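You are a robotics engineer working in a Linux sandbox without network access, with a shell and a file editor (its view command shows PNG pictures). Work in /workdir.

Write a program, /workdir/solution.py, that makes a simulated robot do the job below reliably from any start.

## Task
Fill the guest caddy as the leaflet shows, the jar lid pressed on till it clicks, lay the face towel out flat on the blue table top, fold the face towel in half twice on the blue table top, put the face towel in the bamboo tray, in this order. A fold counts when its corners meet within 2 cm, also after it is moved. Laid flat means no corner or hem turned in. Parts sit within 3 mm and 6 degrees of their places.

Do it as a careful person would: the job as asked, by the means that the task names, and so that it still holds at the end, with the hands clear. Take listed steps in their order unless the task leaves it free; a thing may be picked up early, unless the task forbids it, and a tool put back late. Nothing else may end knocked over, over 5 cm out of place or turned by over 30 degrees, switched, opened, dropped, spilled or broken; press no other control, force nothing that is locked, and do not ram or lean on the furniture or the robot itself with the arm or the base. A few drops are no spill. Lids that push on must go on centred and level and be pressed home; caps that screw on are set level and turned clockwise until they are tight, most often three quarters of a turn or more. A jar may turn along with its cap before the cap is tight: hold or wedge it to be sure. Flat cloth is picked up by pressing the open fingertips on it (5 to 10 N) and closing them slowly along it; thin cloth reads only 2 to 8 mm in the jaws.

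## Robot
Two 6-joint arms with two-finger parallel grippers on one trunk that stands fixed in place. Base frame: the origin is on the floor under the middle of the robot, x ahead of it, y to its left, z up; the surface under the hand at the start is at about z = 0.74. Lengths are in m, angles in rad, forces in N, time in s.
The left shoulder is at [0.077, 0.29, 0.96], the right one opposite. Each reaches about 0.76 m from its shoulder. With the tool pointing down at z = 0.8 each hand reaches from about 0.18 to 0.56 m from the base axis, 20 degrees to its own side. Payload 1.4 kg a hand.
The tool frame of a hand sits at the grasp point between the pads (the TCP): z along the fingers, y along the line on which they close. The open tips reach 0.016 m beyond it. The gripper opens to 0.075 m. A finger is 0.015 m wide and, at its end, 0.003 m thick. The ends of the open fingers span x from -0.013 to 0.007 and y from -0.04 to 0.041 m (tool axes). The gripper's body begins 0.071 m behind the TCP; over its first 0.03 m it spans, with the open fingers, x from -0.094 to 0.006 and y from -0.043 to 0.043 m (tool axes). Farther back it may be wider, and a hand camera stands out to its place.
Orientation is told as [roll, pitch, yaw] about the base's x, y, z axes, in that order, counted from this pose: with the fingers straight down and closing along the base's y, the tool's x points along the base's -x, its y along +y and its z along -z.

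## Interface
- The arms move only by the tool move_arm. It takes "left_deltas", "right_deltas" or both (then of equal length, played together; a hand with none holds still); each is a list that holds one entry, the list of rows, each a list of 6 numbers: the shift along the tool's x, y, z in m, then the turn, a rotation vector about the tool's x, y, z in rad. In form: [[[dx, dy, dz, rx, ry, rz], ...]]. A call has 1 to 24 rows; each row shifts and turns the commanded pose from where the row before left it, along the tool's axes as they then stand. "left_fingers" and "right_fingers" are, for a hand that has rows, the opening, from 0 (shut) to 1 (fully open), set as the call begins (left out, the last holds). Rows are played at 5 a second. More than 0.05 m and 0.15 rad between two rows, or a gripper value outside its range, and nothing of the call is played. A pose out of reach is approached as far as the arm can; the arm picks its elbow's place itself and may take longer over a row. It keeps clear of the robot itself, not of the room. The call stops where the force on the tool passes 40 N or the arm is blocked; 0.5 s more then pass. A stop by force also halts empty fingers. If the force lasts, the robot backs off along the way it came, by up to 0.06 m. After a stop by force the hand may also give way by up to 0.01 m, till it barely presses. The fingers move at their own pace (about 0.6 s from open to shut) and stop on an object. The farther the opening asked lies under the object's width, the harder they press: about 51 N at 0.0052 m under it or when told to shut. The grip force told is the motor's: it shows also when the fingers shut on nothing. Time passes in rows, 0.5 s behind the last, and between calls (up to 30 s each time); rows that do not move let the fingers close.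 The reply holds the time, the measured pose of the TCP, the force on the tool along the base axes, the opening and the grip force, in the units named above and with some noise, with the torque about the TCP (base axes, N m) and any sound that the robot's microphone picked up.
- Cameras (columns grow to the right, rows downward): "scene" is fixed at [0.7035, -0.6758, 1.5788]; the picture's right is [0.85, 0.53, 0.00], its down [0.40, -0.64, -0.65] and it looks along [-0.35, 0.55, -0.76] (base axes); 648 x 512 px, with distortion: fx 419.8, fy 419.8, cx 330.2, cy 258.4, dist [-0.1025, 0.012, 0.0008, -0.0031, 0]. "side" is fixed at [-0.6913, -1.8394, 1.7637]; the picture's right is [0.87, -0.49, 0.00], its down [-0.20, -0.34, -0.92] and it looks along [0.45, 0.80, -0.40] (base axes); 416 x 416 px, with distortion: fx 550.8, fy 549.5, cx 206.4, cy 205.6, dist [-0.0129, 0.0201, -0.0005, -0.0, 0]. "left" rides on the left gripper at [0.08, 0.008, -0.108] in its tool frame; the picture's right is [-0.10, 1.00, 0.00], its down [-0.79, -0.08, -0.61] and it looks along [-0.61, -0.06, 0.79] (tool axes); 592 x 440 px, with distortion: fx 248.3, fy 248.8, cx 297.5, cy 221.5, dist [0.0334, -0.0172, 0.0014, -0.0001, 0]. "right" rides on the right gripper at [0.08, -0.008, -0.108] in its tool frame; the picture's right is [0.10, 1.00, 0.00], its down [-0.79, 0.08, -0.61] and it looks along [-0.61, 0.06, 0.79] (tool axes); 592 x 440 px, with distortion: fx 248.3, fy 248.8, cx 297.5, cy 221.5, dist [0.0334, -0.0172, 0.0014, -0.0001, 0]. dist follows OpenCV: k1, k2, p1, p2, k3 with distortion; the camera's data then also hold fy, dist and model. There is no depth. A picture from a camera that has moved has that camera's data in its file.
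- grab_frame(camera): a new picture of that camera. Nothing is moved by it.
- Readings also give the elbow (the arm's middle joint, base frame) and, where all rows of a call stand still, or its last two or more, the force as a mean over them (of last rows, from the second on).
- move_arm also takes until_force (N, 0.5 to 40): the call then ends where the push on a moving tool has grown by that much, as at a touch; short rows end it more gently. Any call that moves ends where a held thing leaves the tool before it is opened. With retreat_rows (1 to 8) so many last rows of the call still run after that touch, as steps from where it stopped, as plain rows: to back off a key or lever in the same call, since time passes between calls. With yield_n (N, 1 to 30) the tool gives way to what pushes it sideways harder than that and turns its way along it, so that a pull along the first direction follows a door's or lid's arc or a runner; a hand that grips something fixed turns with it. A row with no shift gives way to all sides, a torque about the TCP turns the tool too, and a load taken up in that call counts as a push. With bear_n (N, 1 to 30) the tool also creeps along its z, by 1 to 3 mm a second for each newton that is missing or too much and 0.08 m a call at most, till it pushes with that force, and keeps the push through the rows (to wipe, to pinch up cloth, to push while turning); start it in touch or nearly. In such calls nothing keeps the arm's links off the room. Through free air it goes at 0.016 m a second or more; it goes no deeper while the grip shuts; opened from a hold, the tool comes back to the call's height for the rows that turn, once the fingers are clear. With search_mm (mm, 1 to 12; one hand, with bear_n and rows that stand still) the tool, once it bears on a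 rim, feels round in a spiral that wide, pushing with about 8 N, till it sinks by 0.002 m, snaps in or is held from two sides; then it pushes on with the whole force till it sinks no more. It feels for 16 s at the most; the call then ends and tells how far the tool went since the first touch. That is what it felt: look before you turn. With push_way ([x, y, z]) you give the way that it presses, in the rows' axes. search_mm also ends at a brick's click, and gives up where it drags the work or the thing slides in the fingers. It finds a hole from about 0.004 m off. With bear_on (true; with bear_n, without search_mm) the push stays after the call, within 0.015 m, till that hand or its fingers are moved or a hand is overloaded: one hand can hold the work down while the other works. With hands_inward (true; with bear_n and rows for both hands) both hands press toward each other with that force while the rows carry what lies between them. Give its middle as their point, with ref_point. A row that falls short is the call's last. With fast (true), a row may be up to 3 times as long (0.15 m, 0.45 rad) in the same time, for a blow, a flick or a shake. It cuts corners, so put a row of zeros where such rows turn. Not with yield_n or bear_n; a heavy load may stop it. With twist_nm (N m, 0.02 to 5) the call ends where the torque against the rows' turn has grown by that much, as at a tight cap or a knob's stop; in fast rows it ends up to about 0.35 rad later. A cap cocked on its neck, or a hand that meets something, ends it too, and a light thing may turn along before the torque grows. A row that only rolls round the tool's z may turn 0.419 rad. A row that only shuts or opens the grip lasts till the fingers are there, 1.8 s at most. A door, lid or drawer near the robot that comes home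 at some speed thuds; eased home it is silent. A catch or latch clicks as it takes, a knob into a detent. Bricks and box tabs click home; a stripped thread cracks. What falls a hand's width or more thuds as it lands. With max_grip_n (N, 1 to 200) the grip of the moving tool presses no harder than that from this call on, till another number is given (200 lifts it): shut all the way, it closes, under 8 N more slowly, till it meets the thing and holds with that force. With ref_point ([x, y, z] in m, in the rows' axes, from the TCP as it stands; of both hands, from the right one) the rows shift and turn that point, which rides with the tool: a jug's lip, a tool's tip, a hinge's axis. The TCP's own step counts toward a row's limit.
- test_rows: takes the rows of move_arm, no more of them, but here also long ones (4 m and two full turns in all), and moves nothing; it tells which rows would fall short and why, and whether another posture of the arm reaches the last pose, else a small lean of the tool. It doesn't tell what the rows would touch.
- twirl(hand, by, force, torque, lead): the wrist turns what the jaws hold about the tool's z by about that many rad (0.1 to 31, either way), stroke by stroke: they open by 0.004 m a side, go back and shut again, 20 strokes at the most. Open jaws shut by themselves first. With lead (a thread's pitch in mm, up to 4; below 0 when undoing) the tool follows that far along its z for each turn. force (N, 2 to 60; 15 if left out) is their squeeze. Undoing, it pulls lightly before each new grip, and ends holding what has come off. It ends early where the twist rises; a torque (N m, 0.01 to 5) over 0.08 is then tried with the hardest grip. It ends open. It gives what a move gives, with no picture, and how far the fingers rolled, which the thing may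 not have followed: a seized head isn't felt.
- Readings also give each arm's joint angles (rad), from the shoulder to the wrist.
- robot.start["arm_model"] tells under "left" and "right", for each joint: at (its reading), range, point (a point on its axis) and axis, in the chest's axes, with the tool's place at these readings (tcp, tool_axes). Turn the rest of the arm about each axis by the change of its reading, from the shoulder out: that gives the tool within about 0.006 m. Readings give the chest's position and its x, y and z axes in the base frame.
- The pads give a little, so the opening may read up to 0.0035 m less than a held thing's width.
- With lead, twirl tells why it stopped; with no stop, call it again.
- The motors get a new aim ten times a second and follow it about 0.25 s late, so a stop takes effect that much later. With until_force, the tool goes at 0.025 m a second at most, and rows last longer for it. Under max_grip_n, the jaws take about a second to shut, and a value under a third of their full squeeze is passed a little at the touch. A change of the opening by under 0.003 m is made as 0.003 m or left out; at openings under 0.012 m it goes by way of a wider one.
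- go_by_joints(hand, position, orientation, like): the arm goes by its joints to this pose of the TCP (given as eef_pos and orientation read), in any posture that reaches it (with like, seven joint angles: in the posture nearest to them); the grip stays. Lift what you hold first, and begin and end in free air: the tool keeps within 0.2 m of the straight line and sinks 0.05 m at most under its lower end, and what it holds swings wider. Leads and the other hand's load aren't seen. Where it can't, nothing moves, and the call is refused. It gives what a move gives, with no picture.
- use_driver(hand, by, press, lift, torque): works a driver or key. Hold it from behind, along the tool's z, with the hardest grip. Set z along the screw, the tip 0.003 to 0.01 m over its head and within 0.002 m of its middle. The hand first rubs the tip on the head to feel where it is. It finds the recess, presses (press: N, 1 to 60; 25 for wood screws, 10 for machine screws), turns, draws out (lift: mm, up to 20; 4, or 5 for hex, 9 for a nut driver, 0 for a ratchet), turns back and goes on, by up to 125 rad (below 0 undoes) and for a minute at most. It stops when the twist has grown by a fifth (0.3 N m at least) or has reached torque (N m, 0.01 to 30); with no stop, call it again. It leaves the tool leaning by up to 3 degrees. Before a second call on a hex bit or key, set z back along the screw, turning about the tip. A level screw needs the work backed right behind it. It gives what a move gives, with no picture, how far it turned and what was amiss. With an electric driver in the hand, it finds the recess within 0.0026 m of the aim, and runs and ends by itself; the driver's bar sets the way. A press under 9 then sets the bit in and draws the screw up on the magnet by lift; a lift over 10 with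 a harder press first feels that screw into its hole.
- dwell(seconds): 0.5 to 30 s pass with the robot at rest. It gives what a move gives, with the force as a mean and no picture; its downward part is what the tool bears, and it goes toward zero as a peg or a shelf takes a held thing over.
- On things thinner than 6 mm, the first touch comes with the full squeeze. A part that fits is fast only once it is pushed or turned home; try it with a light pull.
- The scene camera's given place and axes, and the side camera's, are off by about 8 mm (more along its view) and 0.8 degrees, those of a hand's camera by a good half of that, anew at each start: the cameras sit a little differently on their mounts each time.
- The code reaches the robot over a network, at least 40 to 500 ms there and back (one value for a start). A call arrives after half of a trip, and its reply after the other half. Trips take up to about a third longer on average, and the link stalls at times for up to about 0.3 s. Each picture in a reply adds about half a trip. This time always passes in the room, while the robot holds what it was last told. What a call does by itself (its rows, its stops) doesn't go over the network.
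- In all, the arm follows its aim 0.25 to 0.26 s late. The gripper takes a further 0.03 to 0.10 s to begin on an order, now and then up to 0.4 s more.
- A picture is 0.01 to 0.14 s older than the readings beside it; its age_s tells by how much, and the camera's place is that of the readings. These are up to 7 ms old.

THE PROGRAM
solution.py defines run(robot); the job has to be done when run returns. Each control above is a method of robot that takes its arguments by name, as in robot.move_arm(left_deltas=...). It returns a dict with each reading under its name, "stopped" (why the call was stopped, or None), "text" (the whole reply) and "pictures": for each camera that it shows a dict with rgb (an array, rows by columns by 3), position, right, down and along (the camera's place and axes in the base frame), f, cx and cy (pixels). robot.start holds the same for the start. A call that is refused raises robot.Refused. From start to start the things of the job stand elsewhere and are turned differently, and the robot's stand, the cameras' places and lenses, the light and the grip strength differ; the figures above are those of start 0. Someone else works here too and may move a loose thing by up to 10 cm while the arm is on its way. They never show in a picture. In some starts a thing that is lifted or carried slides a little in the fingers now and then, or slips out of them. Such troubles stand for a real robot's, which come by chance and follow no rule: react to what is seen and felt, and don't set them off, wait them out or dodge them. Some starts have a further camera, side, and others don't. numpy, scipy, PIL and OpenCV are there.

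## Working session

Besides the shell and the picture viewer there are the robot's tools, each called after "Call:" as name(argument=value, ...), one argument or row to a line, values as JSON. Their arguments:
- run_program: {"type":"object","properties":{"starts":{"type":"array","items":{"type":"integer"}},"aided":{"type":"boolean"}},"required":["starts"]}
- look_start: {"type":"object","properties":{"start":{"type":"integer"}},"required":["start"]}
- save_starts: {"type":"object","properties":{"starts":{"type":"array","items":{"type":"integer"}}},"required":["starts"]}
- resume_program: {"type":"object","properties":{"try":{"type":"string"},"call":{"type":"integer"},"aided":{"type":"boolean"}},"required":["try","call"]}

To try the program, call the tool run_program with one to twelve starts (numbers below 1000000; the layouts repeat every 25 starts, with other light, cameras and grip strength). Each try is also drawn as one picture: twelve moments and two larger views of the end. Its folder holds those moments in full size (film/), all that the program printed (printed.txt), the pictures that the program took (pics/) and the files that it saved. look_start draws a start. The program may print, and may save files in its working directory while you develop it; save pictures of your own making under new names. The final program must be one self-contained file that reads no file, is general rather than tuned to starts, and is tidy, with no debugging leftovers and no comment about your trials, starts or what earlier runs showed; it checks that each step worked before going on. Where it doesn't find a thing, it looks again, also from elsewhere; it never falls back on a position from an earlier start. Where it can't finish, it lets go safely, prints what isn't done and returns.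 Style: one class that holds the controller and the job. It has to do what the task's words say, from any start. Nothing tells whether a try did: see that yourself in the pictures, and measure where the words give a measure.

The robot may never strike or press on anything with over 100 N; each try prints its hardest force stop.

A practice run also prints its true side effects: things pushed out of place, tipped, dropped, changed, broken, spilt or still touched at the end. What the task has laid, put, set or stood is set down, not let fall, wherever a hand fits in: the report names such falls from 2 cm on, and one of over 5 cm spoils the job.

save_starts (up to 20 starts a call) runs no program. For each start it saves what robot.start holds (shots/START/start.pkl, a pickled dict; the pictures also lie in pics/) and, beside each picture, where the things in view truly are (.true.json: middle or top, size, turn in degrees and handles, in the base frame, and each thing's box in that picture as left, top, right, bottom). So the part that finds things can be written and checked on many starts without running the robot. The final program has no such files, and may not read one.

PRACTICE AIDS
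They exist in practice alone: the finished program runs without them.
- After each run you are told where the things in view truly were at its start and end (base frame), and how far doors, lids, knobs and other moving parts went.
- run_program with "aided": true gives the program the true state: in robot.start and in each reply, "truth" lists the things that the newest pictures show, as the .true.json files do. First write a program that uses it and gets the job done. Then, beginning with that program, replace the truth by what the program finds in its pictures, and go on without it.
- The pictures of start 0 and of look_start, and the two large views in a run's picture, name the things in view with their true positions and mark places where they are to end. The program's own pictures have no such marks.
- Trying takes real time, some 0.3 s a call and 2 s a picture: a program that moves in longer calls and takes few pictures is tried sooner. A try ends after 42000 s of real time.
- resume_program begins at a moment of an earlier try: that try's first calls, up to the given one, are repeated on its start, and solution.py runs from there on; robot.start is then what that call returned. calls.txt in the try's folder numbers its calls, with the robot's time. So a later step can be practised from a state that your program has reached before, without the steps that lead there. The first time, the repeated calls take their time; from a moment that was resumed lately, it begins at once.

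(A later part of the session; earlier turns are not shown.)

```bash
cd /workdir; cat src/70_towel.py
```

```text
    # ------------------------------------------------------------------------ handling cloth

    def see_towel(self, points, z=CLOTH):
        """The towel's whole outline, from as many places as that takes; it is expected at points."""
        views, cloth = [], None
        for hand in ("right", "left") * 3:
            wider = points + 0.02 * unit(points - points.mean(0))
            self.park(OTHER[hand])
            self.travel({hand: self.vantage(hand, np.insert(wider, 2, TABLE, 1))}, OPENING)
            views.append(self.look(hand))
            cloth = cloth_outline(views, z)
            if cloth is None:
                points = self.towel_place() + [0.03, 0.15 * (len(views) % 3 - 1)]
            elif cloth.seen.mean() < 0.985:
                beyond = cloth.points[~cloth.seen][::5]
                points = np.vstack([beyond + 0.02 * unit(beyond - cloth.middle), cloth.points[::60]])
            elif len(views) < 2 and all(neat_corners(cloth, lie) is None for lie in (FLAT, HALF, QUARTER)):
                points = cloth.points[::20]
            else:
                break
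        if cloth is None:
            raise Trouble("cannot find the towel")
        low, high = cloth.points.min(0), cloth.points.max(0)
        self.heap = solid(at((low + high) / 2, TABLE), np.eye(3), (*(high - low) / 2, 0.04))
        return cloth

    def table_edge(self):
        return self.table_front or self.things["tray"].p[0] - SHAPES["tray"].size[0]

    def towel_place(self):
        """Corners of the freest square for the flat towel: near left, near right, far right and
        far left."""
        solids, best = self.solids(), (-np.inf, None)
        columns = [Record(**{**vars(box), "half": box.half + 0.1 * UP}) for box in solids]
        square = TOWEL * SQUARE
        sheet = block(square[1:3, 0] + [0.0, DRAG / 2], square[2:, 1], (0.0, 0.0), 0.02)
        camera = block((-0.025, 0.045), (0.21, 0.26), (0.075, 0.075))   # as the left side is taken
        shoulders = np.array([self.arms[hand].points[0, :2] for hand in HANDS + HANDS[::-1]])
        front = max(self.table_edge() + 0.01, STAND.half[0] + 0.03)
        wanted = [0.025 if box is self.leaflet else 0.02 + 1.3 * box.half[2] for box in solids]
        for x, y, yaw in product(front + np.arange(0.15, 0.24, 0.005), np.arange(-0.3, 0.15, 0.007),
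                                 (0.0, -0.1, 0.1, -0.2)):
            turn = yawed(yaw).T
            corners = square @ turn[:2, :2] + [x, y]
            far = norm(corners - shoulders).max()
            near = corners[:, 0].min()
            value = min(near - front, 0.022) + 0.15 * min(near, 0.28) - 0.4 * max(far - 0.62, 0.0) \
                - 0.01 * far - 0.04 * abs(yaw)
            if value > best[0]:
                room = gaps(sheet @ turn + [x, y, CLOTH], columns)
                value -= (0.4 * np.maximum(wanted - room, 0) + 2 * np.maximum(0.008 - room, 0)).sum()
                value -= 0.5 * max(0.01 - gaps(camera @ turn + [x, y, CLOTH], solids).min(), 0)
                best = max(best, (value, corners), key=lambda option: option[0])
        return best[1]

    def tip(self, hand):
        p, axes = self.pose(hand)
        return p + axes @ TIP

    def attitude(self, hand):
        """Yaw, pitch and roll of a hand."""
        p, axes = self.pose(hand)
        yaw, roll, back = Rotation.from_matrix(axes @ DOWN).as_euler("ZXY")
        return np.array([self.facing(hand, p, yaw), -back, roll])

    def facing(self, hand, p, yaw):
        """The same yaw, counted within half a turn of the arm's bearing."""
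        return self.bearing(hand, p) + wrap(yaw - self.bearing(hand, p))

    def off_tray(self, points):
        """How far each of the points lies outside the tray's rim."""
        tray = self.things["tray"]
        return np.abs((points - tray.p[:2]) @ tray.axes[:2, :2]).max(1) - SHAPES["tray"].size[0]

    def astride_rim(self, pose, opening):
        """Whether the tray's rim would be between the ends of the open fingers, or under one."""
        p, axes = pose
        off = self.off_tray((p + axes @ TIP + np.outer([-0.5, 0.5], opening * axes[:, 1]))[:, :2])
        return off.min() < 0.007 and off.max() > -0.017

    def spot(self, hand, corners, tip, yaw, roll=0.0, opening=PINCH, pitches=PITCHES, but=()):
        """The fingers' ends at a place by some corners, the hand as upright as can be; or None."""
        yaw = self.facing(hand, tip, yaw)
        for pitch in sorted(pitches, key=abs):
            pose = tip_at(tip, tool_axes(yaw, pitch, roll))
            if not self.astride_rim(pose, opening + 0.008) \
                    and self.room(hand, pose, opening, 0.04, self.solids(*but)) > 0.006:
                return Record(corners=[Record(**vars(corner)) for corner in corners], tip=tip,
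                              attitude=np.array([yaw, pitch, roll]),
                              choices=(yaw, roll, opening, pitches, but),
                              cost=abs(pitch) + 0.1 * abs(yaw - self.bearing(hand, tip)))
        return None

    def aloft(self, hand, tips, attitudes):
        """Poses with the fingers' ends at the tips, leaning where the arm needs it."""
        def pose(i, lean):
            across = turned_left(unit(tips[i][:2] - self.arms[hand].points[0, :2]))
            return tip_at(tips[i], rot(-lean * at(across, 0.0)) @ tool_axes(*attitudes[i]))

        def least_lean(i):
            leans = sorted(np.arange(-0.6, 1.5, 0.1), key=abs)
            for solids in (self.solids("tray"), []):
                for lean in leans:
                    if self.room(hand, pose(i, lean), 0.01, 0.0, solids) > 0.005:
                        return lean
            return 0.0

        leans = np.array([least_lean(i) for i in range(len(tips))])
        slope = 0.1 * np.abs(np.arange(len(tips))[:, None] - np.arange(len(tips)))
        leans = np.maximum((leans - slope).max(1), 0.0) + np.minimum((leans + slope).min(1), 0.0)
        return [pose(i, lean) for i, lean in enumerate(leans)]

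    def carry(self, lines, attitudes, step, **options):
        """Takes the fingers' ends along lines of as many points, in step with each other, while
        each hand turns evenly to an attitude."""
        lines = {hand: np.array([self.tip(hand), *line]) for hand, line in lines.items()}
        turns = {hand: (self.attitude(hand), attitudes[hand]) for hand in lines}
        run = np.cumsum([0.0, *np.max([norm(np.diff(line, axis=0)) for line in lines.values()], 0)])
        count = max(run[-1] / step, *(norm(last - first) / 0.12 for first, last in turns.values()))
        shares = np.linspace(0.0, 1.0, int(count) + 2)[1:]
        stop = self.move({hand: self.aloft(
            hand, np.column_stack([np.interp(shares * run[-1], run, values) for values in line.T]),
            turns[hand][0] + np.outer(shares, turns[hand][1] - turns[hand][0]))
            for hand, line in lines.items()}, step=0.07, **options)
        if stop:
            raise Trouble(stop)

    def sight(self, spots, finder, opening=PINCH):
        """Looks at the spots' corners from just above, and moves the spots along with them.  Gives
        the last view."""
        for _ in range(2):
            self.travel({hand: self.aloft(
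                hand, [at(np.mean([c.xy + INSET * c.inward for c in spot.corners], 0), CLOTH + 0.055)],
                [spot.attitude * [1, 1, 0]])[0] for hand, spot in spots.items()}, opening)
            moved = 0.0
            for hand, spot in spots.items():
                view, shifts = self.look(hand), []
                for corner in spot.corners:
                    with suppress(Trouble):
                        shifts.append(finder(view, corner) - corner.xy)
                if not shifts:
                    raise Trouble("the towel is not where it was seen")
                agree = norm(shifts[0] - shifts[-1]) < 0.018
                shift = np.mean(shifts, 0) if agree else min(shifts, key=norm)
                spot.tip, moved = spot.tip + at(shift, 0.0), max(moved, norm(shift))
                for corner in spot.corners:
                    corner.xy = corner.xy + shift
                spot.attitude = (self.spot(hand, spot.corners, spot.tip, *spot.choices) or spot).attitude
            if moved < 0.015:
                break
        return view

    def press_on(self, poses, opening, force, over):
        """Sets open fingers down at poses, from a well found place so high over them."""
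        if any(self.astride_rim(pose, opening) for pose in poses.values()):
            raise Trouble("the towel is too close to the tray's rim")
        self.move({hand: [raised(pose, 0.04), raised(pose, over)] for hand, pose in poses.items()},
                  step=0.02, fingers=dict.fromkeys(poses, opening))
        for hand, pose in poses.items():
            self.settle(hand, raised(pose, over), 0.0015, 2)
        stop = self.move({hand: [pose] for hand, pose in poses.items()}, step=0.008, press=force,
                         rest=1)
        if stop:
            raise Trouble(stop)

    def holds_cloth(self, hand, layers=1):
        return SQUEEZED[layers] < self.reading[hand + "_opening"] < 0.026

    def pinch(self, spots, finder=near_corner, tries=3, opening=PINCH):
        """Presses the open fingers on the cloth and shuts them; after a miss, farther in."""
        self.park(*set(HANDS) - set(spots))
        for _ in range(tries):
            self.sight(spots, finder, opening)
            poses = {hand: pose_of(spot) for hand, spot in spots.items()}
            self.press_on(poses, opening, 6.0, 0.03)
            self.grip(dict.fromkeys(spots, 0.0), max_grip_n=50.0)
            self.move({hand: [raised(pose, 0.015)] for hand, pose in poses.items()}, step=0.01)
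            spots = {hand: spot for hand, spot in spots.items() if not self.holds_cloth(hand)}
            if not spots:
                return
            self.withdraw(spots)
            for spot in spots.values():
                spot.tip = spot.tip + at(0.006 * np.mean([c.inward for c in spot.corners], 0), 0.0)
        raise Trouble("missed the towel")

    def scoop(self, corner, inward, along, layers):
        """The right hand takes all layers at an edge, so far along it from a corner.  It leans, so
        that one finger slides under them from outside as the other comes down on them.  Gives the
        hand's yaw and pitch, and the way from the corner to the fingers."""
        hand, stages = "right", SCOOPS[layers]
        sign = np.sign(wrap(heading(inward) - self.bearing(hand, corner.xy + along)))
        yaw = heading(sign * inward) - np.pi / 2

        def pose_in(stage, pitch):
            _, roll, depth, height = stage
            return tip_at(at(corner.xy + along + depth * inward, TABLE + height),
                          tool_axes(yaw, pitch, sign * roll))

        pitches = [pitch for pitch in PITCHES
                   if self.reaches(hand, raised(pose_in(stages[-1], pitch), -0.02), opening=0.03)]
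        opening, roll, depth, height = stages[0]
        spot = self.spot(hand, [corner], at(corner.xy + along + depth * inward, TABLE + height),
                         yaw, sign * roll, opening, pitches, ["tray"])
        if spot is None:
            raise Trouble("no way to take the towel's edge")
        self.park("left")
        self.sight({hand: spot}, partial(square_corner, z=TABLE + 0.002 + layers * LAYER / 2), OPENING)
        self.press_on({hand: pose_of(spot)}, opening, 7.0, 0.004 + layers * LAYER)
        corner = spot.corners[0]
        for stage in stages[1:]:
            q = reach(self.true_arm(hand), *pose_in(stage, spot.attitude[1]))[0]
            way = q + self.give(hand, q, -7.0 * UP) - self.aims[hand]
            shares = [0.5, 1.0, 1.0] if stage[0] else [0.4, 0.8, 1.0, 1.0, 1.0]
            stop = self.play({hand: self.aims[hand] + np.outer(shares, way)}, {hand: stage[0]},
                             max_grip_n=50.0)
            if stop and SLIPPED not in stop:   # loose cloth may come and go between open fingers
                break
        if stop or not self.holds_cloth(hand, layers):
            self.let_slip({hand: -stage[2] * inward}, 0.8 * opening)
            raise Trouble(stop or "missed a layer of the towel")
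        return spot.attitude[:2], self.tip(hand)[:2] - corner.xy

    def let_slip(self, outwards, opening=0.03):
        """Opens the fingers a little and draws them off the cloth, so far outwards and then up."""
        self.grip(dict.fromkeys(outwards, opening), rows=2)
        self.carry({hand: [self.tip(hand) + at(share * way, rise)
                           for share, rise in ((0.45, 0.003), (1.0, 0.015), (1.3, 0.06))]
                    for hand, way in outwards.items()},
                   {hand: self.attitude(hand) for hand in outwards}, 0.009)

    def withdraw(self, hands):
        """Opens the fingers and lifts the hands clear of the cloth."""
        self.grip(dict.fromkeys(hands, PINCH), rows=2)
        self.move({hand: [self.lifted(hand, self.pose(hand), 0.84)] for hand in hands}, step=0.02)

    def safely_on_table(self, square, hands):
        """The square; but farther from the table's edge where the hands hold several layers, for the
        towel then hangs doubled and spreads out beyond them."""
        if all(self.reading[hand + "_opening"] < 0.0048 for hand in hands):
            return square
        return square + [max(0.0, self.table_edge() + 0.085 - square[:, 0].min()), 0.0]

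    def put_cloth_down(self, square, ends=HANDS):
        """Draws out over the square what still hangs from the hands, and lets go of it; ends
        tells which hand goes to the near left corner and which to the near right."""
        hanging = [hand for hand in HANDS if self.holds_cloth(hand) and self.tip(hand)[2] > TABLE + 0.04]
        lines, ahead = {}, unit(square[3] - square[0])
        for hand, corner in zip(ends, corners_of(self.safely_on_table(square, hanging))):
            # Cloth that hangs from one corner is drawn on the slant, which squares one of its hems.
            way, most = (ahead, 0.24) if len(hanging) > 1 else (1.13 * corner.inward - 0.2 * ahead, 0.34)
            xy, z = corner.xy + 0.04 * corner.inward, self.tip(hand)[2]
            far = next((far for far in np.arange(min(z - TABLE, most), 0.0, -0.02)
                        if norm(xy + far * way - self.arms[hand].points[0, :2]) < 0.68), 0.0)
            lines[hand] = [at(xy + far * way, z), at(xy, TABLE + 0.02)]
        with suppress(Trouble):
            if hanging:
                self.carry({hand: lines[hand] for hand in hanging},
                           {hand: self.attitude(hand) * [1, 0, 0] for hand in hanging}, 0.02)
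        with suppress(Trouble):
            self.withdraw(HANDS)

    # ------------------------------------------------------------------------ spreading the towel

    def take_spot(self, hand, corner, twist, inset=INSET, but=()):
        return self.spot(hand, [corner], at(corner.xy + inset * corner.inward, CLOTH),
< truncated lines 267-329 >
...]:
                best = hem.doubt + 0.4 * plan_cost(plan), plan
        return best[1]

    def lay(self, plan, square):
        """Lifts the towel by a hem till it hangs, and draws it out on the table towards the robot."""
        takes, puts = ({hand: getattr(plan[hand], end) for hand in HANDS} for end in ("take", "put"))
        ahead = unit(square[3] - square[0])
        lengths = {hand: (square[3] - puts[hand].tip[:2]) @ ahead for hand in HANDS}
        self.pinch(takes)
        shift = (self.safely_on_table(square, HANDS) - square)[0]

        def over(hand, far, height):
            return at(puts[hand].tip[:2] + shift + far * ahead, TABLE + height)

        beyond = next((far for far in np.arange(DRAG + 0.025, -0.03, -0.01) if all(
            norm((over(hand, lengths[hand] + far, 0.0) - self.arms[hand].points[0])[:2]) < 0.695
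            for hand in HANDS)), -0.03)
        lines = swung([self.tip(hand) for hand in HANDS], [over(hand, 0.12, 0.0) for hand in HANDS],
                      (0.0, 0.3, 0.65, 1.0))
        tops = {hand: np.array([(self.bearing(hand, over(hand, 0.3, 0.0)) + 2 * put.attitude[0]) / 3,
                                0.0, 0.0]) for hand, put in puts.items()}
        self.carry({hand: [*map(at, line, TABLE + np.array([0.06, 0.11, 0.15, 0.19])),
                           over(hand, 0.2, 0.33), over(hand, lengths[hand] + beyond, 0.31)]
                    for hand, line in zip(HANDS, lines)}, tops, 0.025, rest=6)
        self.carry({hand: [over(hand, *station) for station in (
            (length + beyond, length + 0.025), (length + beyond - 0.005, length + 0.01),
            (length + beyond - 0.105, length - 0.035), (0.05, 0.04), (0.02, 0.02), (0.0, 0.015))]
            for hand, length in lengths.items()}, {hand: puts[hand].attitude for hand in HANDS}, 0.02)
        self.let_slip({hand: put.outward for hand, put in puts.items()})

    def tug(self, corners, square, height, inset=INSET + 0.004, end=None):
        """Lifts the towel so high by the first of the corners that a hand can take, and draws it
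        to an end of the square's near side, by default that hand's own.  Gives that hand."""
        for corner in corners:
            hands = sorted(HANDS, key=lambda hand: norm(self.arms[hand].points[0, :2] - corner.xy))
            takes = [(take.cost + TWISTS[twist] + hands.index(hand), hand, take)
                     for hand, twist in product(hands, TWISTS)
                     if (take := self.take_spot(hand, corner, twist, inset, ["tray"]))]
            if takes:
                _, hand, take = min(takes, key=lambda option: option[0])
                self.tried.append(corner.xy)
                self.pinch({hand: take})
                xy, middle = self.tip(hand)[:2], square.mean(0)
                yaw = self.bearing(hand, middle) if height > 0.1 else take.attitude[0]
                self.carry({hand: [at(xy + share * height * (middle - xy), TABLE + rise * height)
                                   for share, rise in ((0.8, 0.4), (2.0, 1.0))]},
                           {hand: np.array([yaw, 0.0, 0.0])}, 0.025)
                self.put_cloth_down(square + [inset - INSET, 0.0], HANDS[::1 if end in (None, hand) else -1])
                return hand
        raise Trouble("no way to take the towel")

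    def times_tried(self, xy):
        return sum(norm(xy - place) < 0.04 for place in self.tried)

    def shake_out(self, cloth, square, avoided, inset=INSET + 0.004):
        """Lets the towel hang from a corner that lies far from a place, and draws it out anew."""
        corners = cloth_corners(cloth) + [Record(xy=xy, inward=unit(cloth.middle - xy), doubt=3.0)
                                          for xy in cloth.points[::80]]
        corners.sort(key=lambda c: c.doubt + 2 * self.times_tried(c.xy) - 10 * norm(c.xy - avoided))
        self.tried = [self.tip(self.tug(corners, square, 0.36, inset))[:2]]

    def spread_out(self, cloth, square):
        """One step towards a flat towel: lays it out by a hem, draws in a hem that is too far off,
        or shakes it out by the end that trailed, which is a true corner as a rule."""
        share, found = cloth.area / TOWEL ** 2, hems(cloth)
        for hem in found:   # what has left the towel far from flat was rather a crease than a hem
            hem.doubt += self.times_tried(hem.middle) * np.interp(share, [0.8, 0.93], [2.1, 0.25])
        found.sort(key=lambda hem: hem.doubt)
        near = [hem for hem in found[:2] if hem.doubt < 2.0
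                and unit(hem.ends[1].xy - hem.ends[0].xy) @ unit(square[1] - square[0]) > 0.5]
        plan = self.best_lay(found, square)
        if plan:
            self.tried.append(np.mean([plan[hand].take.corners[0].xy for hand in HANDS], 0))
            self.lay(plan, square)
            self.tried += 2 * [square[:2].mean(0)]
        elif near:
            self.tried.append(near[0].middle)
            hand, corner = max(zip(HANDS, near[0].ends),
                               key=lambda end: norm(self.arms[end[0]].points[0, :2] - end[1].xy))
            self.tug([corner], square, 0.05, end=hand)
        elif len(self.tried) > 2 and share < 0.56:   # it lies doubled
            self.shake_out(cloth, square, self.tried[-1], DEEP)
        else:
            self.shake_out(cloth, square, self.tried[-1] if self.tried else cloth.middle)

    # ------------------------------------------------------------------------ folding the towel

    def crease_place(self, square):
        """The middle of the first crease and the way from there to the hems: close to the tray,
        and turned where the right hand needs that to get round the left end."""
        rim = self.things["tray"].p[1] + SHAPES["tray"].size[1]
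        ahead = yawed(np.clip(2.5 * (rim + 0.34), 0.0, 0.3))[:2, 0]
        corner = [max(square[:2, 0].min(), STAND.half[0] + 0.15) + TOWEL * ahead[1],
                  max(rim + 0.045 - 0.075 * ahead[1], -0.36)]
        return corner + TOWEL / 2 * turned_left(ahead), ahead

    def side_spot(self, hand, near, far, inward):
        """Where a hand draws up a ridge across the middle of the side between two corners."""
        middle, away = (near.xy + far.xy) / 2, unit(far.xy - near.xy)
        ends = [Record(xy=middle + sign * 0.151 * away, inward=end.inward)
                for sign, end in ((-1, near), (1, far))]
        for inset, twist in SIDE_HOLDS:
            spot = self.spot(hand, ends, at(middle + inset * inward + 0.002 * away, CLOTH),
                             heading(inward) + twist, pitches=(0.3, 0.45, 0.6, 0.7))
            if spot:
                return spot
        raise Trouble("no way to take the towel's side")

    def fold_once(self, flat, square):
        """Both hands lift the towel by the middles of its sides and lay it down doubled, its
        crease towards the robot.  Gives the corners where it is to be expected."""
        corners, across = corners_of(flat), leftwards(flat)
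        spots = {"left": self.side_spot("left", corners[0], corners[3], -across),
                 "right": self.side_spot("right", corners[1], corners[2], across)}
        self.pinch(spots, square_corner, 1, 0.04)
        if any(self.reading[hand + "_opening"] > 0.0065 for hand in HANDS):
            raise Trouble("the towel is pleated between the fingers")
        tips = np.array([self.tip(hand)[:2] for hand in HANDS])
        span, skew = norm(tips[0] - tips[1]), unit(flat[2] + flat[3] - flat[0] - flat[1]) @ across
        tips = tips.mean(0) + (tips - tips.mean(0)) @ yawed(skew)[:2, :2].T
        crease, ahead = self.crease_place(square)
        left = turned_left(ahead)

        def along(*stations):
            return {hand: [at(crease + SIDE[hand] * span / 2 * left + far * ahead, TABLE + height)
                           for far, height in stations] for hand in HANDS}

        def leaning(roll):
            return {hand: np.array([heading(ahead) - SIDE[hand] * np.pi / 2, spot.attitude[1],
                                    SIDE[hand] * roll]) for hand, spot in spots.items()}

        lines = swung(tips, [line[0] for line in along((0.235, 0.0)).values()],
                      (0.0, 0.0, 0.3, 0.65, 1.0))
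        self.carry({hand: [*map(at, line, TABLE + np.array([0.06, 0.15, 0.165, 0.165, 0.165]))]
                    for hand, line in zip(HANDS, lines)}, leaning(0.2), 0.015, rest=6)
        self.carry(along((0.225, 0.15), (0.155, 0.118), (0.118, 0.1)), leaning(0.55), 0.012)
        self.carry(along((0.058, 0.045), (0.03, 0.024), (0.005, 0.016)), leaning(0.7), 0.012)
        self.let_slip({hand: -0.025 * ahead + SIDE[hand] * 0.012 * left for hand in HANDS})
        return crease + TOWEL / 2 * np.array([left, -left, ahead - left, ahead + left])

    def fold_again(self, half, square):
        """The right hand turns the left half of the doubled towel over onto the right half."""
        hand, left = "right", unit(half[3] - half[2])
        ahead = -turned_left(left)
        attitude, grip = self.scoop(corners_of(half)[3], -left, -ALONG * ahead, 2)
        goal, start = Record(xy=half[2], inward=unit(left - ahead)), self.tip(hand)
        # Jaws that stand wider hold the edge in a pleat, which runs out as they let go.
        short = np.interp(self.reading[hand + "_opening"], [0.0048, 0.0075], [0.018, 0.032])

        def arc(shares):
            end = at(start[:2] + ((goal.xy - start[:2]) @ left + short) * left, TABLE + 0.02)
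            return [start + share * (end - start) + 0.095 * np.sin(np.pi * share) * UP
                    for share in shares]

        def leaning(roll):
            return {hand: np.array([*attitude, roll])}

        put_roll = next((roll for roll in np.arange(0.85, 0.35, -0.1) if self.room(
            hand, tip_at(arc([1.0])[0], tool_axes(*leaning(roll)[hand])), 0.024, 0.0,
            self.solids()) > 0.003), 0.35)
        self.carry({hand: arc(np.linspace(0.05, 0.5, 10))}, leaning(0.25), 0.015)
        goal.xy = square_corner(self.look(hand), goal, HALF.level)
        self.carry({hand: arc(np.linspace(0.55, 1.0, 10))}, leaning(put_roll), 0.012)
        self.settle(hand, tip_at(arc([1.0])[0], tool_axes(*leaning(put_roll)[hand])), 0.002, 2)
        self.let_slip({hand: (grip @ left - 0.004) * left}, 0.024)
        return goal.xy + TOWEL / 2 * np.array([left - ahead, -ahead, 0 * ahead, left])

    def layer_gap(self, quarter, lie):
        """How far the corner of the folded towel's top layer is from where its outermost layers
        end.  It never gets as far as they do, for it has to go round them at the fold."""
        quarter = np.roll(quarter, 2 - min(lie.free), 0)
        spot = self.spot("right", [corners_of(quarter)[2]], at(quarter.mean(0), lie.level),
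                         heading(leftwards(quarter)) - np.pi / 2, but=["tray"])
        if spot is None:
            raise Trouble("no way to look at the towel's corners")
        self.park("left")
        view = self.sight({"right": spot}, partial(square_corner, z=lie.level + 0.002), OPENING)
        return norm(top_corner(view, spot.corners[0], lie.level + 0.009) - spot.corners[0].xy)

    def put_in_tray(self, quarter, square):
        """Lifts the folded towel by its four corners, which keeps them together, and draws it out
        in the tray from the far left to the near right."""
        hand, above = "right", self.things["tray"].p + [-0.07, 0.0, 0.22]
        self.travel({hand: self.lifted(hand, (above, tool_axes(0.0, 0.1)), 0.0)}, OPENING)
        if "tray" not in self.look(hand).landmarks:
            del self.things["tray"]
            self.find(["tray"], [hand])
        tray, corner = self.things["tray"], corners_of(quarter)[2]
        back = yawed(wrap(heading(tray.axes[:, 0]), np.pi / 2) + np.pi / 4)[:2, 0]
        (yaw, pitch), grip = self.scoop(corner, corner.inward, np.zeros(2), 4)
        hanging = DIAGONAL - grip @ corner.inward
        end = tray.p[:2] + (DIAGONAL / 2 - hanging) * back
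        self.carry({hand: [self.tip(hand) + at(far * corner.inward, height) for far, height in
                           ((0.02, 0.06), (0.07, hanging + 0.01), (0.09, hanging + 0.07))]},
                   {hand: np.array([yaw, pitch, 0.22])}, 0.015)

        def lead(stations, step, **options):
            if not self.holds_cloth(hand, 4):
                raise Trouble("a layer of the towel has slipped out")
            self.carry({hand: [at(end + share * hanging * back, TABLE + height)
                               for share, height in stations]},
                       {hand: np.array([heading(back) - np.pi / 2, pitch, 0.3])}, step, **options)

        lead([(1.05, hanging + 0.07)], 0.02, rest=3)
        lead([(1.05, hanging + 0.03), (0.84, 0.92 * hanging), (0.37, 0.48 * hanging), (0.12, 0.035),
              (0.0, 0.027)], 0.012)
        self.let_slip({hand: -0.04 * back}, 0.055)
        return tray.p[:2] + 0.17 * SQUARE

    def in_place(self, cloth, lie, slack):
        """Whether the towel is in the tray when stored, and else wholly on the table."""
        off = self.off_tray(cloth.points)
        if lie is STORED:
            return off.max() < 0.003 + slack
        overhang = (self.table_front or 0.0) - cloth.points[:, 0].min()
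        return max(overhang - 0.005, -off.min()) < 4 * slack + 0.01 * (lie is not FLAT)

    def do_towel(self):
        """Looks after each step whether the towel lies as it should.  A step that has left it as it
        was is tried again; where it has come to lie otherwise, all begins anew."""
        lies, steps = (FLAT, HALF, QUARTER, STORED), (self.fold_once, self.fold_again, self.put_in_tray)
        square = self.towel_place()
        points, done, tries = square + [0.04, 0.0], 0, 0
        for look in range(LOOKS):
            lie, slack = lies[done], 0.0002 * max(look - 0.65 * LOOKS, 0)
            try:
                cloth = self.see_towel(points, lie.level)
                points, corners = cloth.points[::20], neat_corners(cloth, lie, slack)
                tries += 1
                if (corners is not None and self.in_place(cloth, lie, slack) and tries < 5
                        and (not lie.gap or lie.gap[0] < self.layer_gap(corners, lie) < lie.gap[1] + slack)):
                    if lie is STORED:
                        return
                    self.tried = []
                    points = steps[done](corners, square)
                    done, tries = done + 1, 0
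                    continue
                points = square = self.towel_place()
                done, tries = 0, 0
                if lie is FLAT:
                    self.spread_out(cloth, square)
                else:   # by the corner at which its layers are free
                    self.shake_out(cloth, square, cloth.middle + [-0.1 if 2 in lie.free else 0.1, 0.1], DEEP)
            except Trouble as trouble:
                print("Towel:", trouble)
                self.put_cloth_down(square)
        raise Trouble("the towel is not folded and in the tray")
```

```bash
cd /workdir; sed -n 262,332p src/70_towel.py; cat src/35_cloth.py
```

```text
    # ------------------------------------------------------------------------ spreading the towel

    def take_spot(self, hand, corner, twist, inset=INSET, but=()):
        return self.spot(hand, [corner], at(corner.xy + inset * corner.inward, CLOTH),
                         heading(corner.inward) + SIDE[hand] * twist, but=but)

    def put_spot(self, hand, corner, twist):
        """Where a hand that took a corner with this twist has it just above its place."""
        yaw = heading(corner.inward) + SIDE[hand] * twist
        shutting = yawed(yaw)[:2, 1]
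        across = np.sign(shutting @ corner.inward) * shutting
        tip = at(corner.xy + (INSET + 0.003) * corner.inward + BITE * across, TABLE + 0.015)
        spot = self.spot(hand, [corner], tip, yaw, opening=0.025)
        return spot and Record(**vars(spot), outward=-0.018 * across)

    def curled_spot(self, hand, corner):
        """The same for a hand that holds the side of a towel that is turned over.  The corner is
        then curled back over the cloth; the hand leans and draws back, so that it rolls open."""
        ahead = yawed(heading(corner.inward) + SIDE[hand] * np.pi / 4)[:2, 0]
        across = -SIDE[hand] * turned_left(ahead)
        tip = at(corner.xy + 0.062 * ahead + (0.014 + BITE) * across, TABLE + 0.02)
        for pitch in (0.7, 0.5, 0.3, 0.0):
            spots = [self.spot(hand, [corner], tip - at(back * ahead, 0.0), heading(ahead),
                               opening=0.025, pitches=[pitch]) for back in (0.0, 0.04)]
            if all(spots):
                return Record(**{**vars(spots[0]), "cost": 0.7 - pitch},
                              outward=-0.03 * ahead - 0.008 * across)
        return None

    def pair(self, options):
        """The cheapest of each hand's options that keep the arms apart on their way; or None."""
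        shares = np.linspace(0.0, 1.0, 4)
        for plan in sorted((dict(zip(options, choice)) for choice in product(*options.values())),
                           key=plan_cost):
            takes, puts = ([getattr(plan[hand], end) for hand in HANDS] for end in ("take", "put"))
            lines = swung([spot.tip for spot in takes], [spot.tip for spot in puts], shares)
            if all(self.apart({hand: tip_at(at(line[i], CLOTH), tool_axes(
                    *take.attitude + share * (put.attitude - take.attitude)))
                    for hand, line, take, put in zip(HANDS, lines, takes, puts)}, PINCH) > 0.02
                   for i, share in enumerate(shares)):
                return plan
        return None

    def plan_lay(self, hem, square):
        """How the hands take a hem and lay it along the near side of the square; or None.  With
        its ends the other way round, the towel is turned over."""
        plans = []
        for over in (0, 1):
            options = {hand: [] for hand in HANDS}
            for hand, end, goal in zip(HANDS, np.roll(hem.ends, over), corners_of(square)):
                for twist, cost in TWISTS.items():
                    take = self.take_spot(hand, end, twist + over * np.pi / 2)
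                    put = take and (self.curled_spot(hand, goal) if over and twist == 0.8
                                    else self.put_spot(hand, goal, twist))
                    if put:
                        cost *= max(1.0, end.turn / 1.6)
                        options[hand].append(Record(take=take, put=put,
                                                    cost=cost + take.cost + put.cost + 0.3 * over))
            plans.append(self.pair(options))
        return min(filter(None, plans), key=plan_cost, default=None)

    def best_lay(self, found, square):
        """The plan for the hem that is the surest and the easiest to take; or None."""
        best = (4.0, None)
        for hem in found[:6]:
            plan = hem.doubt < best[0] - 0.2 and self.plan_lay(hem, square)
            if plan and hem.doubt + 0.4 * plan_cost(plan) < best[0]:
                best = hem.doubt + 0.4 * plan_cost(plan), plan
        return best[1]



# ---------------------------------------------------------------------------- cloth

TOWEL = 0.295           # length of a hem
CLOTH = TABLE + 0.004   # level of a single layer
LAYER = 0.006           # how much each layer adds where the cloth lies loosely
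PINCH = 0.042           # opening of the fingers as they come down on cloth
INSET = 0.017           # how far inside a corner they come down
DEEP = 0.075            # the same where both are to stand on the top layer, and take that alone
BITE = 0.017            # how much cloth the inner finger draws in as they shut across an edge
DRAG = 0.06             # how far the towel is dragged as it is laid, which unrolls its far hem
DIAGONAL = 0.212        # of the folded towel
ALONG = 0.055           # how far from its hems the doubled towel is held
LOOKS = 150             # how often the towel is looked at before the job is given up
SQUARE = np.array([[-0.5, 0.5], [-0.5, -0.5], [0.5, -0.5], [0.5, 0.5]])   # from the near left corner
EDGE = 0.016            # least fall in brightness at a layer's edge
SQUEEZED = {1: 0.0018, 2: 0.0031, 4: 0.0064}   # least opening of jaws that hold so many layers
# The stages in which a hand scoops up an edge of so many layers: its opening and roll, and how far
# inside the edge and how high over the table the middle of its fingers' ends is.
SCOOPS = {2: ((0.066, 0.18, 0.024, 0.006), (0.045, 0.31, 0.038, 0.007), (0.026, 0.52, 0.049, 0.0065),
              (0.0, 0.52, 0.056, 0.008)),
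          4: ((0.07, 0.19, 0.032, 0.0066), (0.045, 0.31, 0.045, 0.007), (0.028, 0.52, 0.055, 0.007),
              (0.0, 0.52, 0.063, 0.01))}
# Turns of a hand from the way that leads into a corner, each with its cost.  The fingers shut
# square to a hem, since on the slant the weave gives; best across the hem that is lifted.
TWISTS = {-0.8: 0.0, 2.35: 0.1, 0.8: 1.2, -2.35: 1.3}
# How far inside the middle of a side a hand may take it, and how far turned; the best first.
SIDE_HOLDS = sorted(product((0.025, 0.035, 0.045), np.linspace(-0.6, 0.6, 9)),
                    key=lambda hold: hold[0] + 0.05 * abs(hold[1]))
# How the towel lies when flat, folded once, folded twice and stored: its sides; by how much they may
# be too short, and those at free corners too long, as when a lower layer ends early; how far its
# outline may stray from them; how ragged it may be at the corners where its layers are free; by
# how much the top layer may end short there, least and most; and the level of its edges.
Lie = namedtuple("Lie", "sides short long stray free gap level")
FLAT = Lie((TOWEL, TOWEL), 0.015, 0.03, 0.0095, {}, None, CLOTH)
HALF = Lie((TOWEL, 0.147), 0.013, 0.012, 0.014, {2: 0.016, 3: 0.016}, None, CLOTH + 0.003)
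QUARTER = Lie((0.152, 0.148), 0.02, 0.0095, 0.014, {2: 0.015}, (0.009, 0.0197), CLOTH + 0.008)
STORED = Lie((0.148, 0.154), 0.02, 0.0105, 0.014, {1: 0.018}, (0.009, 0.0192), CLOTH + 0.012)
PLAN = np.moveaxis(np.mgrid[0.08:0.9:0.001, -0.7:0.5:0.001], 0, -1)


def plan_map(views, images, z):
    """The views' images laid on the level z and blended, and where any view shows that level."""
    coarse = np.dstack([PLAN[2::5, 2::5], np.full_like(PLAN[2::5, 2::5, 0], z)])
    total, weight = np.zeros((2,) + PLAN.shape[:2], np.float32)
    for view, image in zip(views, images):
        pixels, far = (cv2.resize(values.astype(np.float32), PLAN.shape[1::-1])
                       for values in (project(view, coarse), norm(coarse - view.place)))
        shown = 1 - cv2.dilate(view.own, np.ones((7, 7), np.uint8)).astype(np.float32)
        shown[:2] = shown[-2:] = shown[:, :2] = shown[:, -2:] = 0.0
        trust = sample(shown, pixels) / far ** 8
        total += trust * sample(image.astype(np.float32), pixels)
        weight += trust
    return total / np.maximum(weight, 1e-6), weight > 0


def straight_edge(before, after):
    """The ends of the longest straight line at which one map gives way to the other along x."""
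    change = cv2.blur(np.roll(before, 5, 0) * np.roll(after, -5, 0), (3, 5))[:, ::4]
    points = PLAN[:, ::4][(change > 0.4) & (change == maximum_filter1d(change, 15, 0))]
    best = points[:0]
    for yaw in np.arange(-0.6, 0.6, 0.01):
        across = points @ yawed(yaw)[:2, 0]
        counts, limits = np.histogram(across, np.arange(-0.3, 1.2, 0.004))
        mine = points[np.abs(across - limits[np.argmax(counts[1:] + counts[:-1]) + 1]) < 0.005]
        best = max(best, mine, key=len)
    if len(best) < 25:
        return None
    middle, way = line_through(best[np.argsort(best[:, 1])])
    return middle + np.percentile((best - middle) @ way, [2, 98])[:, None] * way


def cloth_outline(views, z=CLOTH):
    """The towel's outline on the table, anticlockwise and a point a millimetre, or None.

    It holds what all views agree on, which leaves out cloth that only stands in the line of
    sight.  seen tells for each point whether the views show what lies beyond it.
    """
    share, known = np.ones(PLAN.shape[:2], np.float32), np.zeros(PLAN.shape[:2], bool)
    for view in views:
        near = cv2.dilate(colour_mask(view, ["towel"]), np.ones((5, 5), np.uint8)) > 0.5
        yellow, shown = plan_map([view], [np.clip(-view.blue - view.red, 0, 1) * near], z)
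        share, known = np.where(shown, np.minimum(share, yellow), share), known | shown
    mask = cv2.GaussianBlur(share * known, (0, 0), 1.0) > 0.5
    mask = cv2.morphologyEx(mask.astype(np.uint8), cv2.MORPH_OPEN, np.ones((3, 3), np.uint8))
    contours = cv2.findContours(mask, cv2.RETR_EXTERNAL, cv2.CHAIN_APPROX_NONE)[0]
    contour = max(contours, key=cv2.contourArea, default=None)
    if contour is None or cv2.contourArea(contour) < 1500:
        return None
    points = PLAN[0, 0] + 0.001 * gaussian_filter1d(contour[:, 0, ::-1].astype(float), 1.5, axis=0,
                                                    mode="wrap")
    area = cv2.contourArea(points.astype(np.float32), oriented=True)
    points = resampled(points if area > 0 else points[::-1], 0.001)[0]
    known = cv2.erode(known.astype(np.uint8), np.ones((9, 9), np.uint8))
    i, j = np.round((points - PLAN[0, 0]) / 0.001).astype(int).T
    return Record(points=points, seen=known[i, j] > 0, area=abs(area), middle=points.mean(0))


def line_through(points):
    """A point on the line that fits the points best, and its way from the first to the last."""
    middle = points.mean(0)
    way = np.linalg.svd(points - middle, full_matrices=False)[2][0]
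    return middle, way * np.sign(way @ (points[-1] - points[0]))


def crossing(line, other):
    (p, way), (q, other_way) = line, other
    normal = turned_left(other_way)
    return p + way * ((q - p) @ normal) / (way @ normal)


def bends(cloth, arm=18):
    """How far the outline turns to the left at each point, judged over arm millimetres."""
    ahead = np.roll(cloth.points, -arm, 0) - cloth.points
    behind = cloth.points - np.roll(cloth.points, arm, 0)
    return np.arctan2((turned_left(behind) * ahead).sum(1), (behind * ahead).sum(1))


def cloth_corners(cloth):
    """The outline's sharp corners in their order, each with the way that leads into the cloth
    and a doubt that it is a true corner which lies flat and alone."""
    turn, wide, corners = bends(cloth), bends(cloth, 45), []
    for i in np.flatnonzero((turn > 0.7) & (turn == maximum_filter1d(turn, 31, mode="wrap"))):
        around = np.arange(i - 30, i + 31) % len(turn)
        if cloth.seen[around[18:-18]].all():
            points = cloth.points[around]
            inward = unit(unit(points[0] - points[30]) + unit(points[-1] - points[30]))
            doubt = 2 * max(0.0, 1.2 - turn[i], turn[i] - 2.0) + 2 * max(0.0, 1.3 - wide[i])
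            corners.append(Record(index=i, xy=points[30], inward=inward, doubt=doubt, turn=turn[i]))
    return corners


def hems(cloth):
    """Pairs of corners that may be the ends of a hem, in the outline's order, each with a doubt."""
    corners, turn, found = cloth_corners(cloth), bends(cloth), []
    for a, b in permutations(corners, 2):
        between = np.arange(a.index, a.index + (b.index - a.index) % len(turn)) % len(turn)
        extra = 0.001 * len(between) - TOWEL
        if abs(extra) < 0.07:
            doubt = (0.8 * (a.doubt + b.doubt) + max(40 * extra, -20 * extra - 0.2, 0.0)
                     + 1.5 * max(0.0, turn[between[20:-20]].max() - 0.3))
            found.append(Record(ends=(a, b), middle=(a.xy + b.xy) / 2, doubt=doubt))
    return found


def near_corner(view, corner):
    """A sharp corner of a single layer, as a near view shows it."""
    cloth = cloth_outline([view])
    if cloth is not None:
        misfit, xy = min(((norm(c.xy - corner.xy) + 0.015 * (c.doubt + norm(c.inward - corner.inward)),
                           tuple(c.xy)) for c in cloth_corners(cloth)), default=(np.inf, None))
        if misfit < 0.055:
            return np.array(xy)
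        if norm(cloth.points - corner.xy).min() < 0.012:
            return corner.xy
    raise Trouble("the towel is not where it was seen")


def square_corner(view, corner, z=CLOTH):
    """Where the outermost edges of all layers would meet at a corner, as a near view shows it."""
    cloth, xy = cloth_outline([view], z), corner.xy
    sides = unit(corner.inward + np.outer([1.0, -1.0], turned_left(corner.inward)))
    for window in (0.08, 0.06, 0.05):
        local = np.empty((0, 2)) if cloth is None else (cloth.points[cloth.seen] - xy) @ sides.T
        local = local[(np.abs(local) < window).all(1)]
        if len(local) < 50:
            raise Trouble("the towel is not where it was seen")
        xy = xy + np.percentile(local, 8, axis=0) @ sides
    return xy


def top_corner(view, corner, z):
    """The corner of the top layer, near that of all layers.  Its edges are the innermost lines at
    which the cloth gets suddenly darker."""
    shade = np.log(view.rgb[..., :2] + 4).mean(-1) + np.minimum(-view.blue - view.red, 0.5)
    sides = unit(corner.inward + np.outer([1.0, -1.0], turned_left(corner.inward)))
    along, slants = np.arange(0.008, 0.032, 0.001), np.linspace(-0.45, 0.45, 11)
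    local = np.array([0.012, 0.012])
    for i in (1, 0, 1):
        across, steps = np.arange(-0.015, (0.028, 0.05)[i], 0.0005), []
        for slant in slants:
            grid = (corner.xy + (across[:, None] + slant * (along - 0.02))[..., None] * sides[i]
                    + (local[1 - i] + along)[:, None] * sides[1 - i])
            strip = sample(shade, project(view, np.insert(grid, 2, z, -1)))
            steps.append(np.percentile(gaussian_filter1d(strip, 2.0, 0, 1), 30, 1))
        step = np.max(steps, 0)
        sharp = step - np.minimum(np.roll(step, 8), np.roll(step, -8)).clip(0.0) > EDGE
        k = max(np.flatnonzero(sharp & (step == maximum_filter1d(step, 9))), default=30)
        local[i] = across[k] - 0.014 * slants[np.argmax(steps, 0)[k]] * (across[k] > 0.008)
    return corner.xy + local @ sides


def quadrangle(cloth):
    """The four straight sides that fit the outline: their corners in order, and for each corner
    how far the cloth stays away from it; misfit is how far the outline strays from the sides."""
    points = cloth.points
    corners = cv2.boxPoints(cv2.minAreaRect((points * 1000).astype(np.float32))) / 1000.0
    corners = corners[np.argsort([heading(corner - cloth.middle) for corner in corners])]
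    for _ in range(3):
        ways = np.roll(corners, -1, 0) - corners
        along = ((points[:, None] - corners) * ways).sum(-1) / norm(ways) ** 2
        off = np.abs(((points[:, None] - corners) * turned_left(unit(ways))).sum(-1))
        sides = []
        for i in range(4):
            mine = (off.argmin(1) == i) & (np.abs(along[:, i] - 0.5) < 0.42) & cloth.seen
            if mine.sum() < 30:
                return None
            sides.append(line_through(points[mine]))
        corners = np.array([crossing(sides[i - 1], sides[i]) for i in range(4)])
    corners = np.roll(corners, -np.argmin(corners @ [1.0, -1.0]), 0)
    return Record(corners=corners, sides=norm(np.roll(corners, -1, 0) - corners),
                  missing=norm(points[:, None] - corners).min(0),
                  misfit=off.min(1)[cloth.seen].max())


def corners_of(points):
    """The corners of a rectangle, each with the way that halves its angle."""
    inward = unit(unit(np.roll(points, 1, 0) - points) + unit(np.roll(points, -1, 0) - points))
    return [Record(xy=xy, inward=way, turn=np.pi / 2) for xy, way in zip(points, inward)]


def leftwards(corners):
    """The way from the right side of a towel to its left."""
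    return unit(corners[0] - corners[1] + corners[3] - corners[2])


def raggedness(cloth, corners, i):
    """How far the layers seem to end apart at a corner, by what is missing of that corner and by
    the steps in its outline."""
    sides = unit(corners[[i - 1, (i + 1) % 4]] - corners[i])
    local = (cloth.points - corners[i]) @ np.linalg.inv(sides)
    local = local[(np.abs(local) < 0.045).all(1)]
    hull = cv2.convexHull(local.astype(np.float32))
    step = max(cv2.pointPolygonTest(hull, point, True) for point in local.tolist())
    return (local - local.min(0)).sum(1).min() + 2 * step


def neat_corners(cloth, lie, slack=0.0):
    """The corners, from near left by way of near right, of a towel that lies neatly so; else None."""
    shape = quadrangle(cloth)
    if (shape is None or cloth.seen.mean() < 0.9 or shape.misfit > lie.stray + slack
            or shape.missing.max() > 1.2 * lie.stray + slack):
        return None
    extra = shape.sides - np.tile(lie.sides, 2)
    long = [lie.long if i in lie.free or (i + 1) % 4 in lie.free else FLAT.long for i in range(4)]
    if (extra.min() < -lie.short - slack or (extra - long).max() > slack
            or any(raggedness(cloth, shape.corners, i) > most + slack for i, most in lie.free.items())):
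        return None
    return shape.corners


def swung(first, last, shares):
    """The two ends of a hem on their way from one place to another, at shares of that way."""
    (a, b), (c, d), shares = np.array(first)[:, :2], np.array(last)[:, :2], np.array(shares)
    angles = heading(b - a) + shares * wrap(heading(d - c) - heading(b - a))
    lengths = norm(b - a) + shares * (norm(d - c) - norm(b - a))
    half = (lengths / 2 * np.array([np.cos(angles), np.sin(angles)])).T
    middles = (a + b + np.outer(shares, c + d - a - b)) / 2
    return middles - half, middles + half
```

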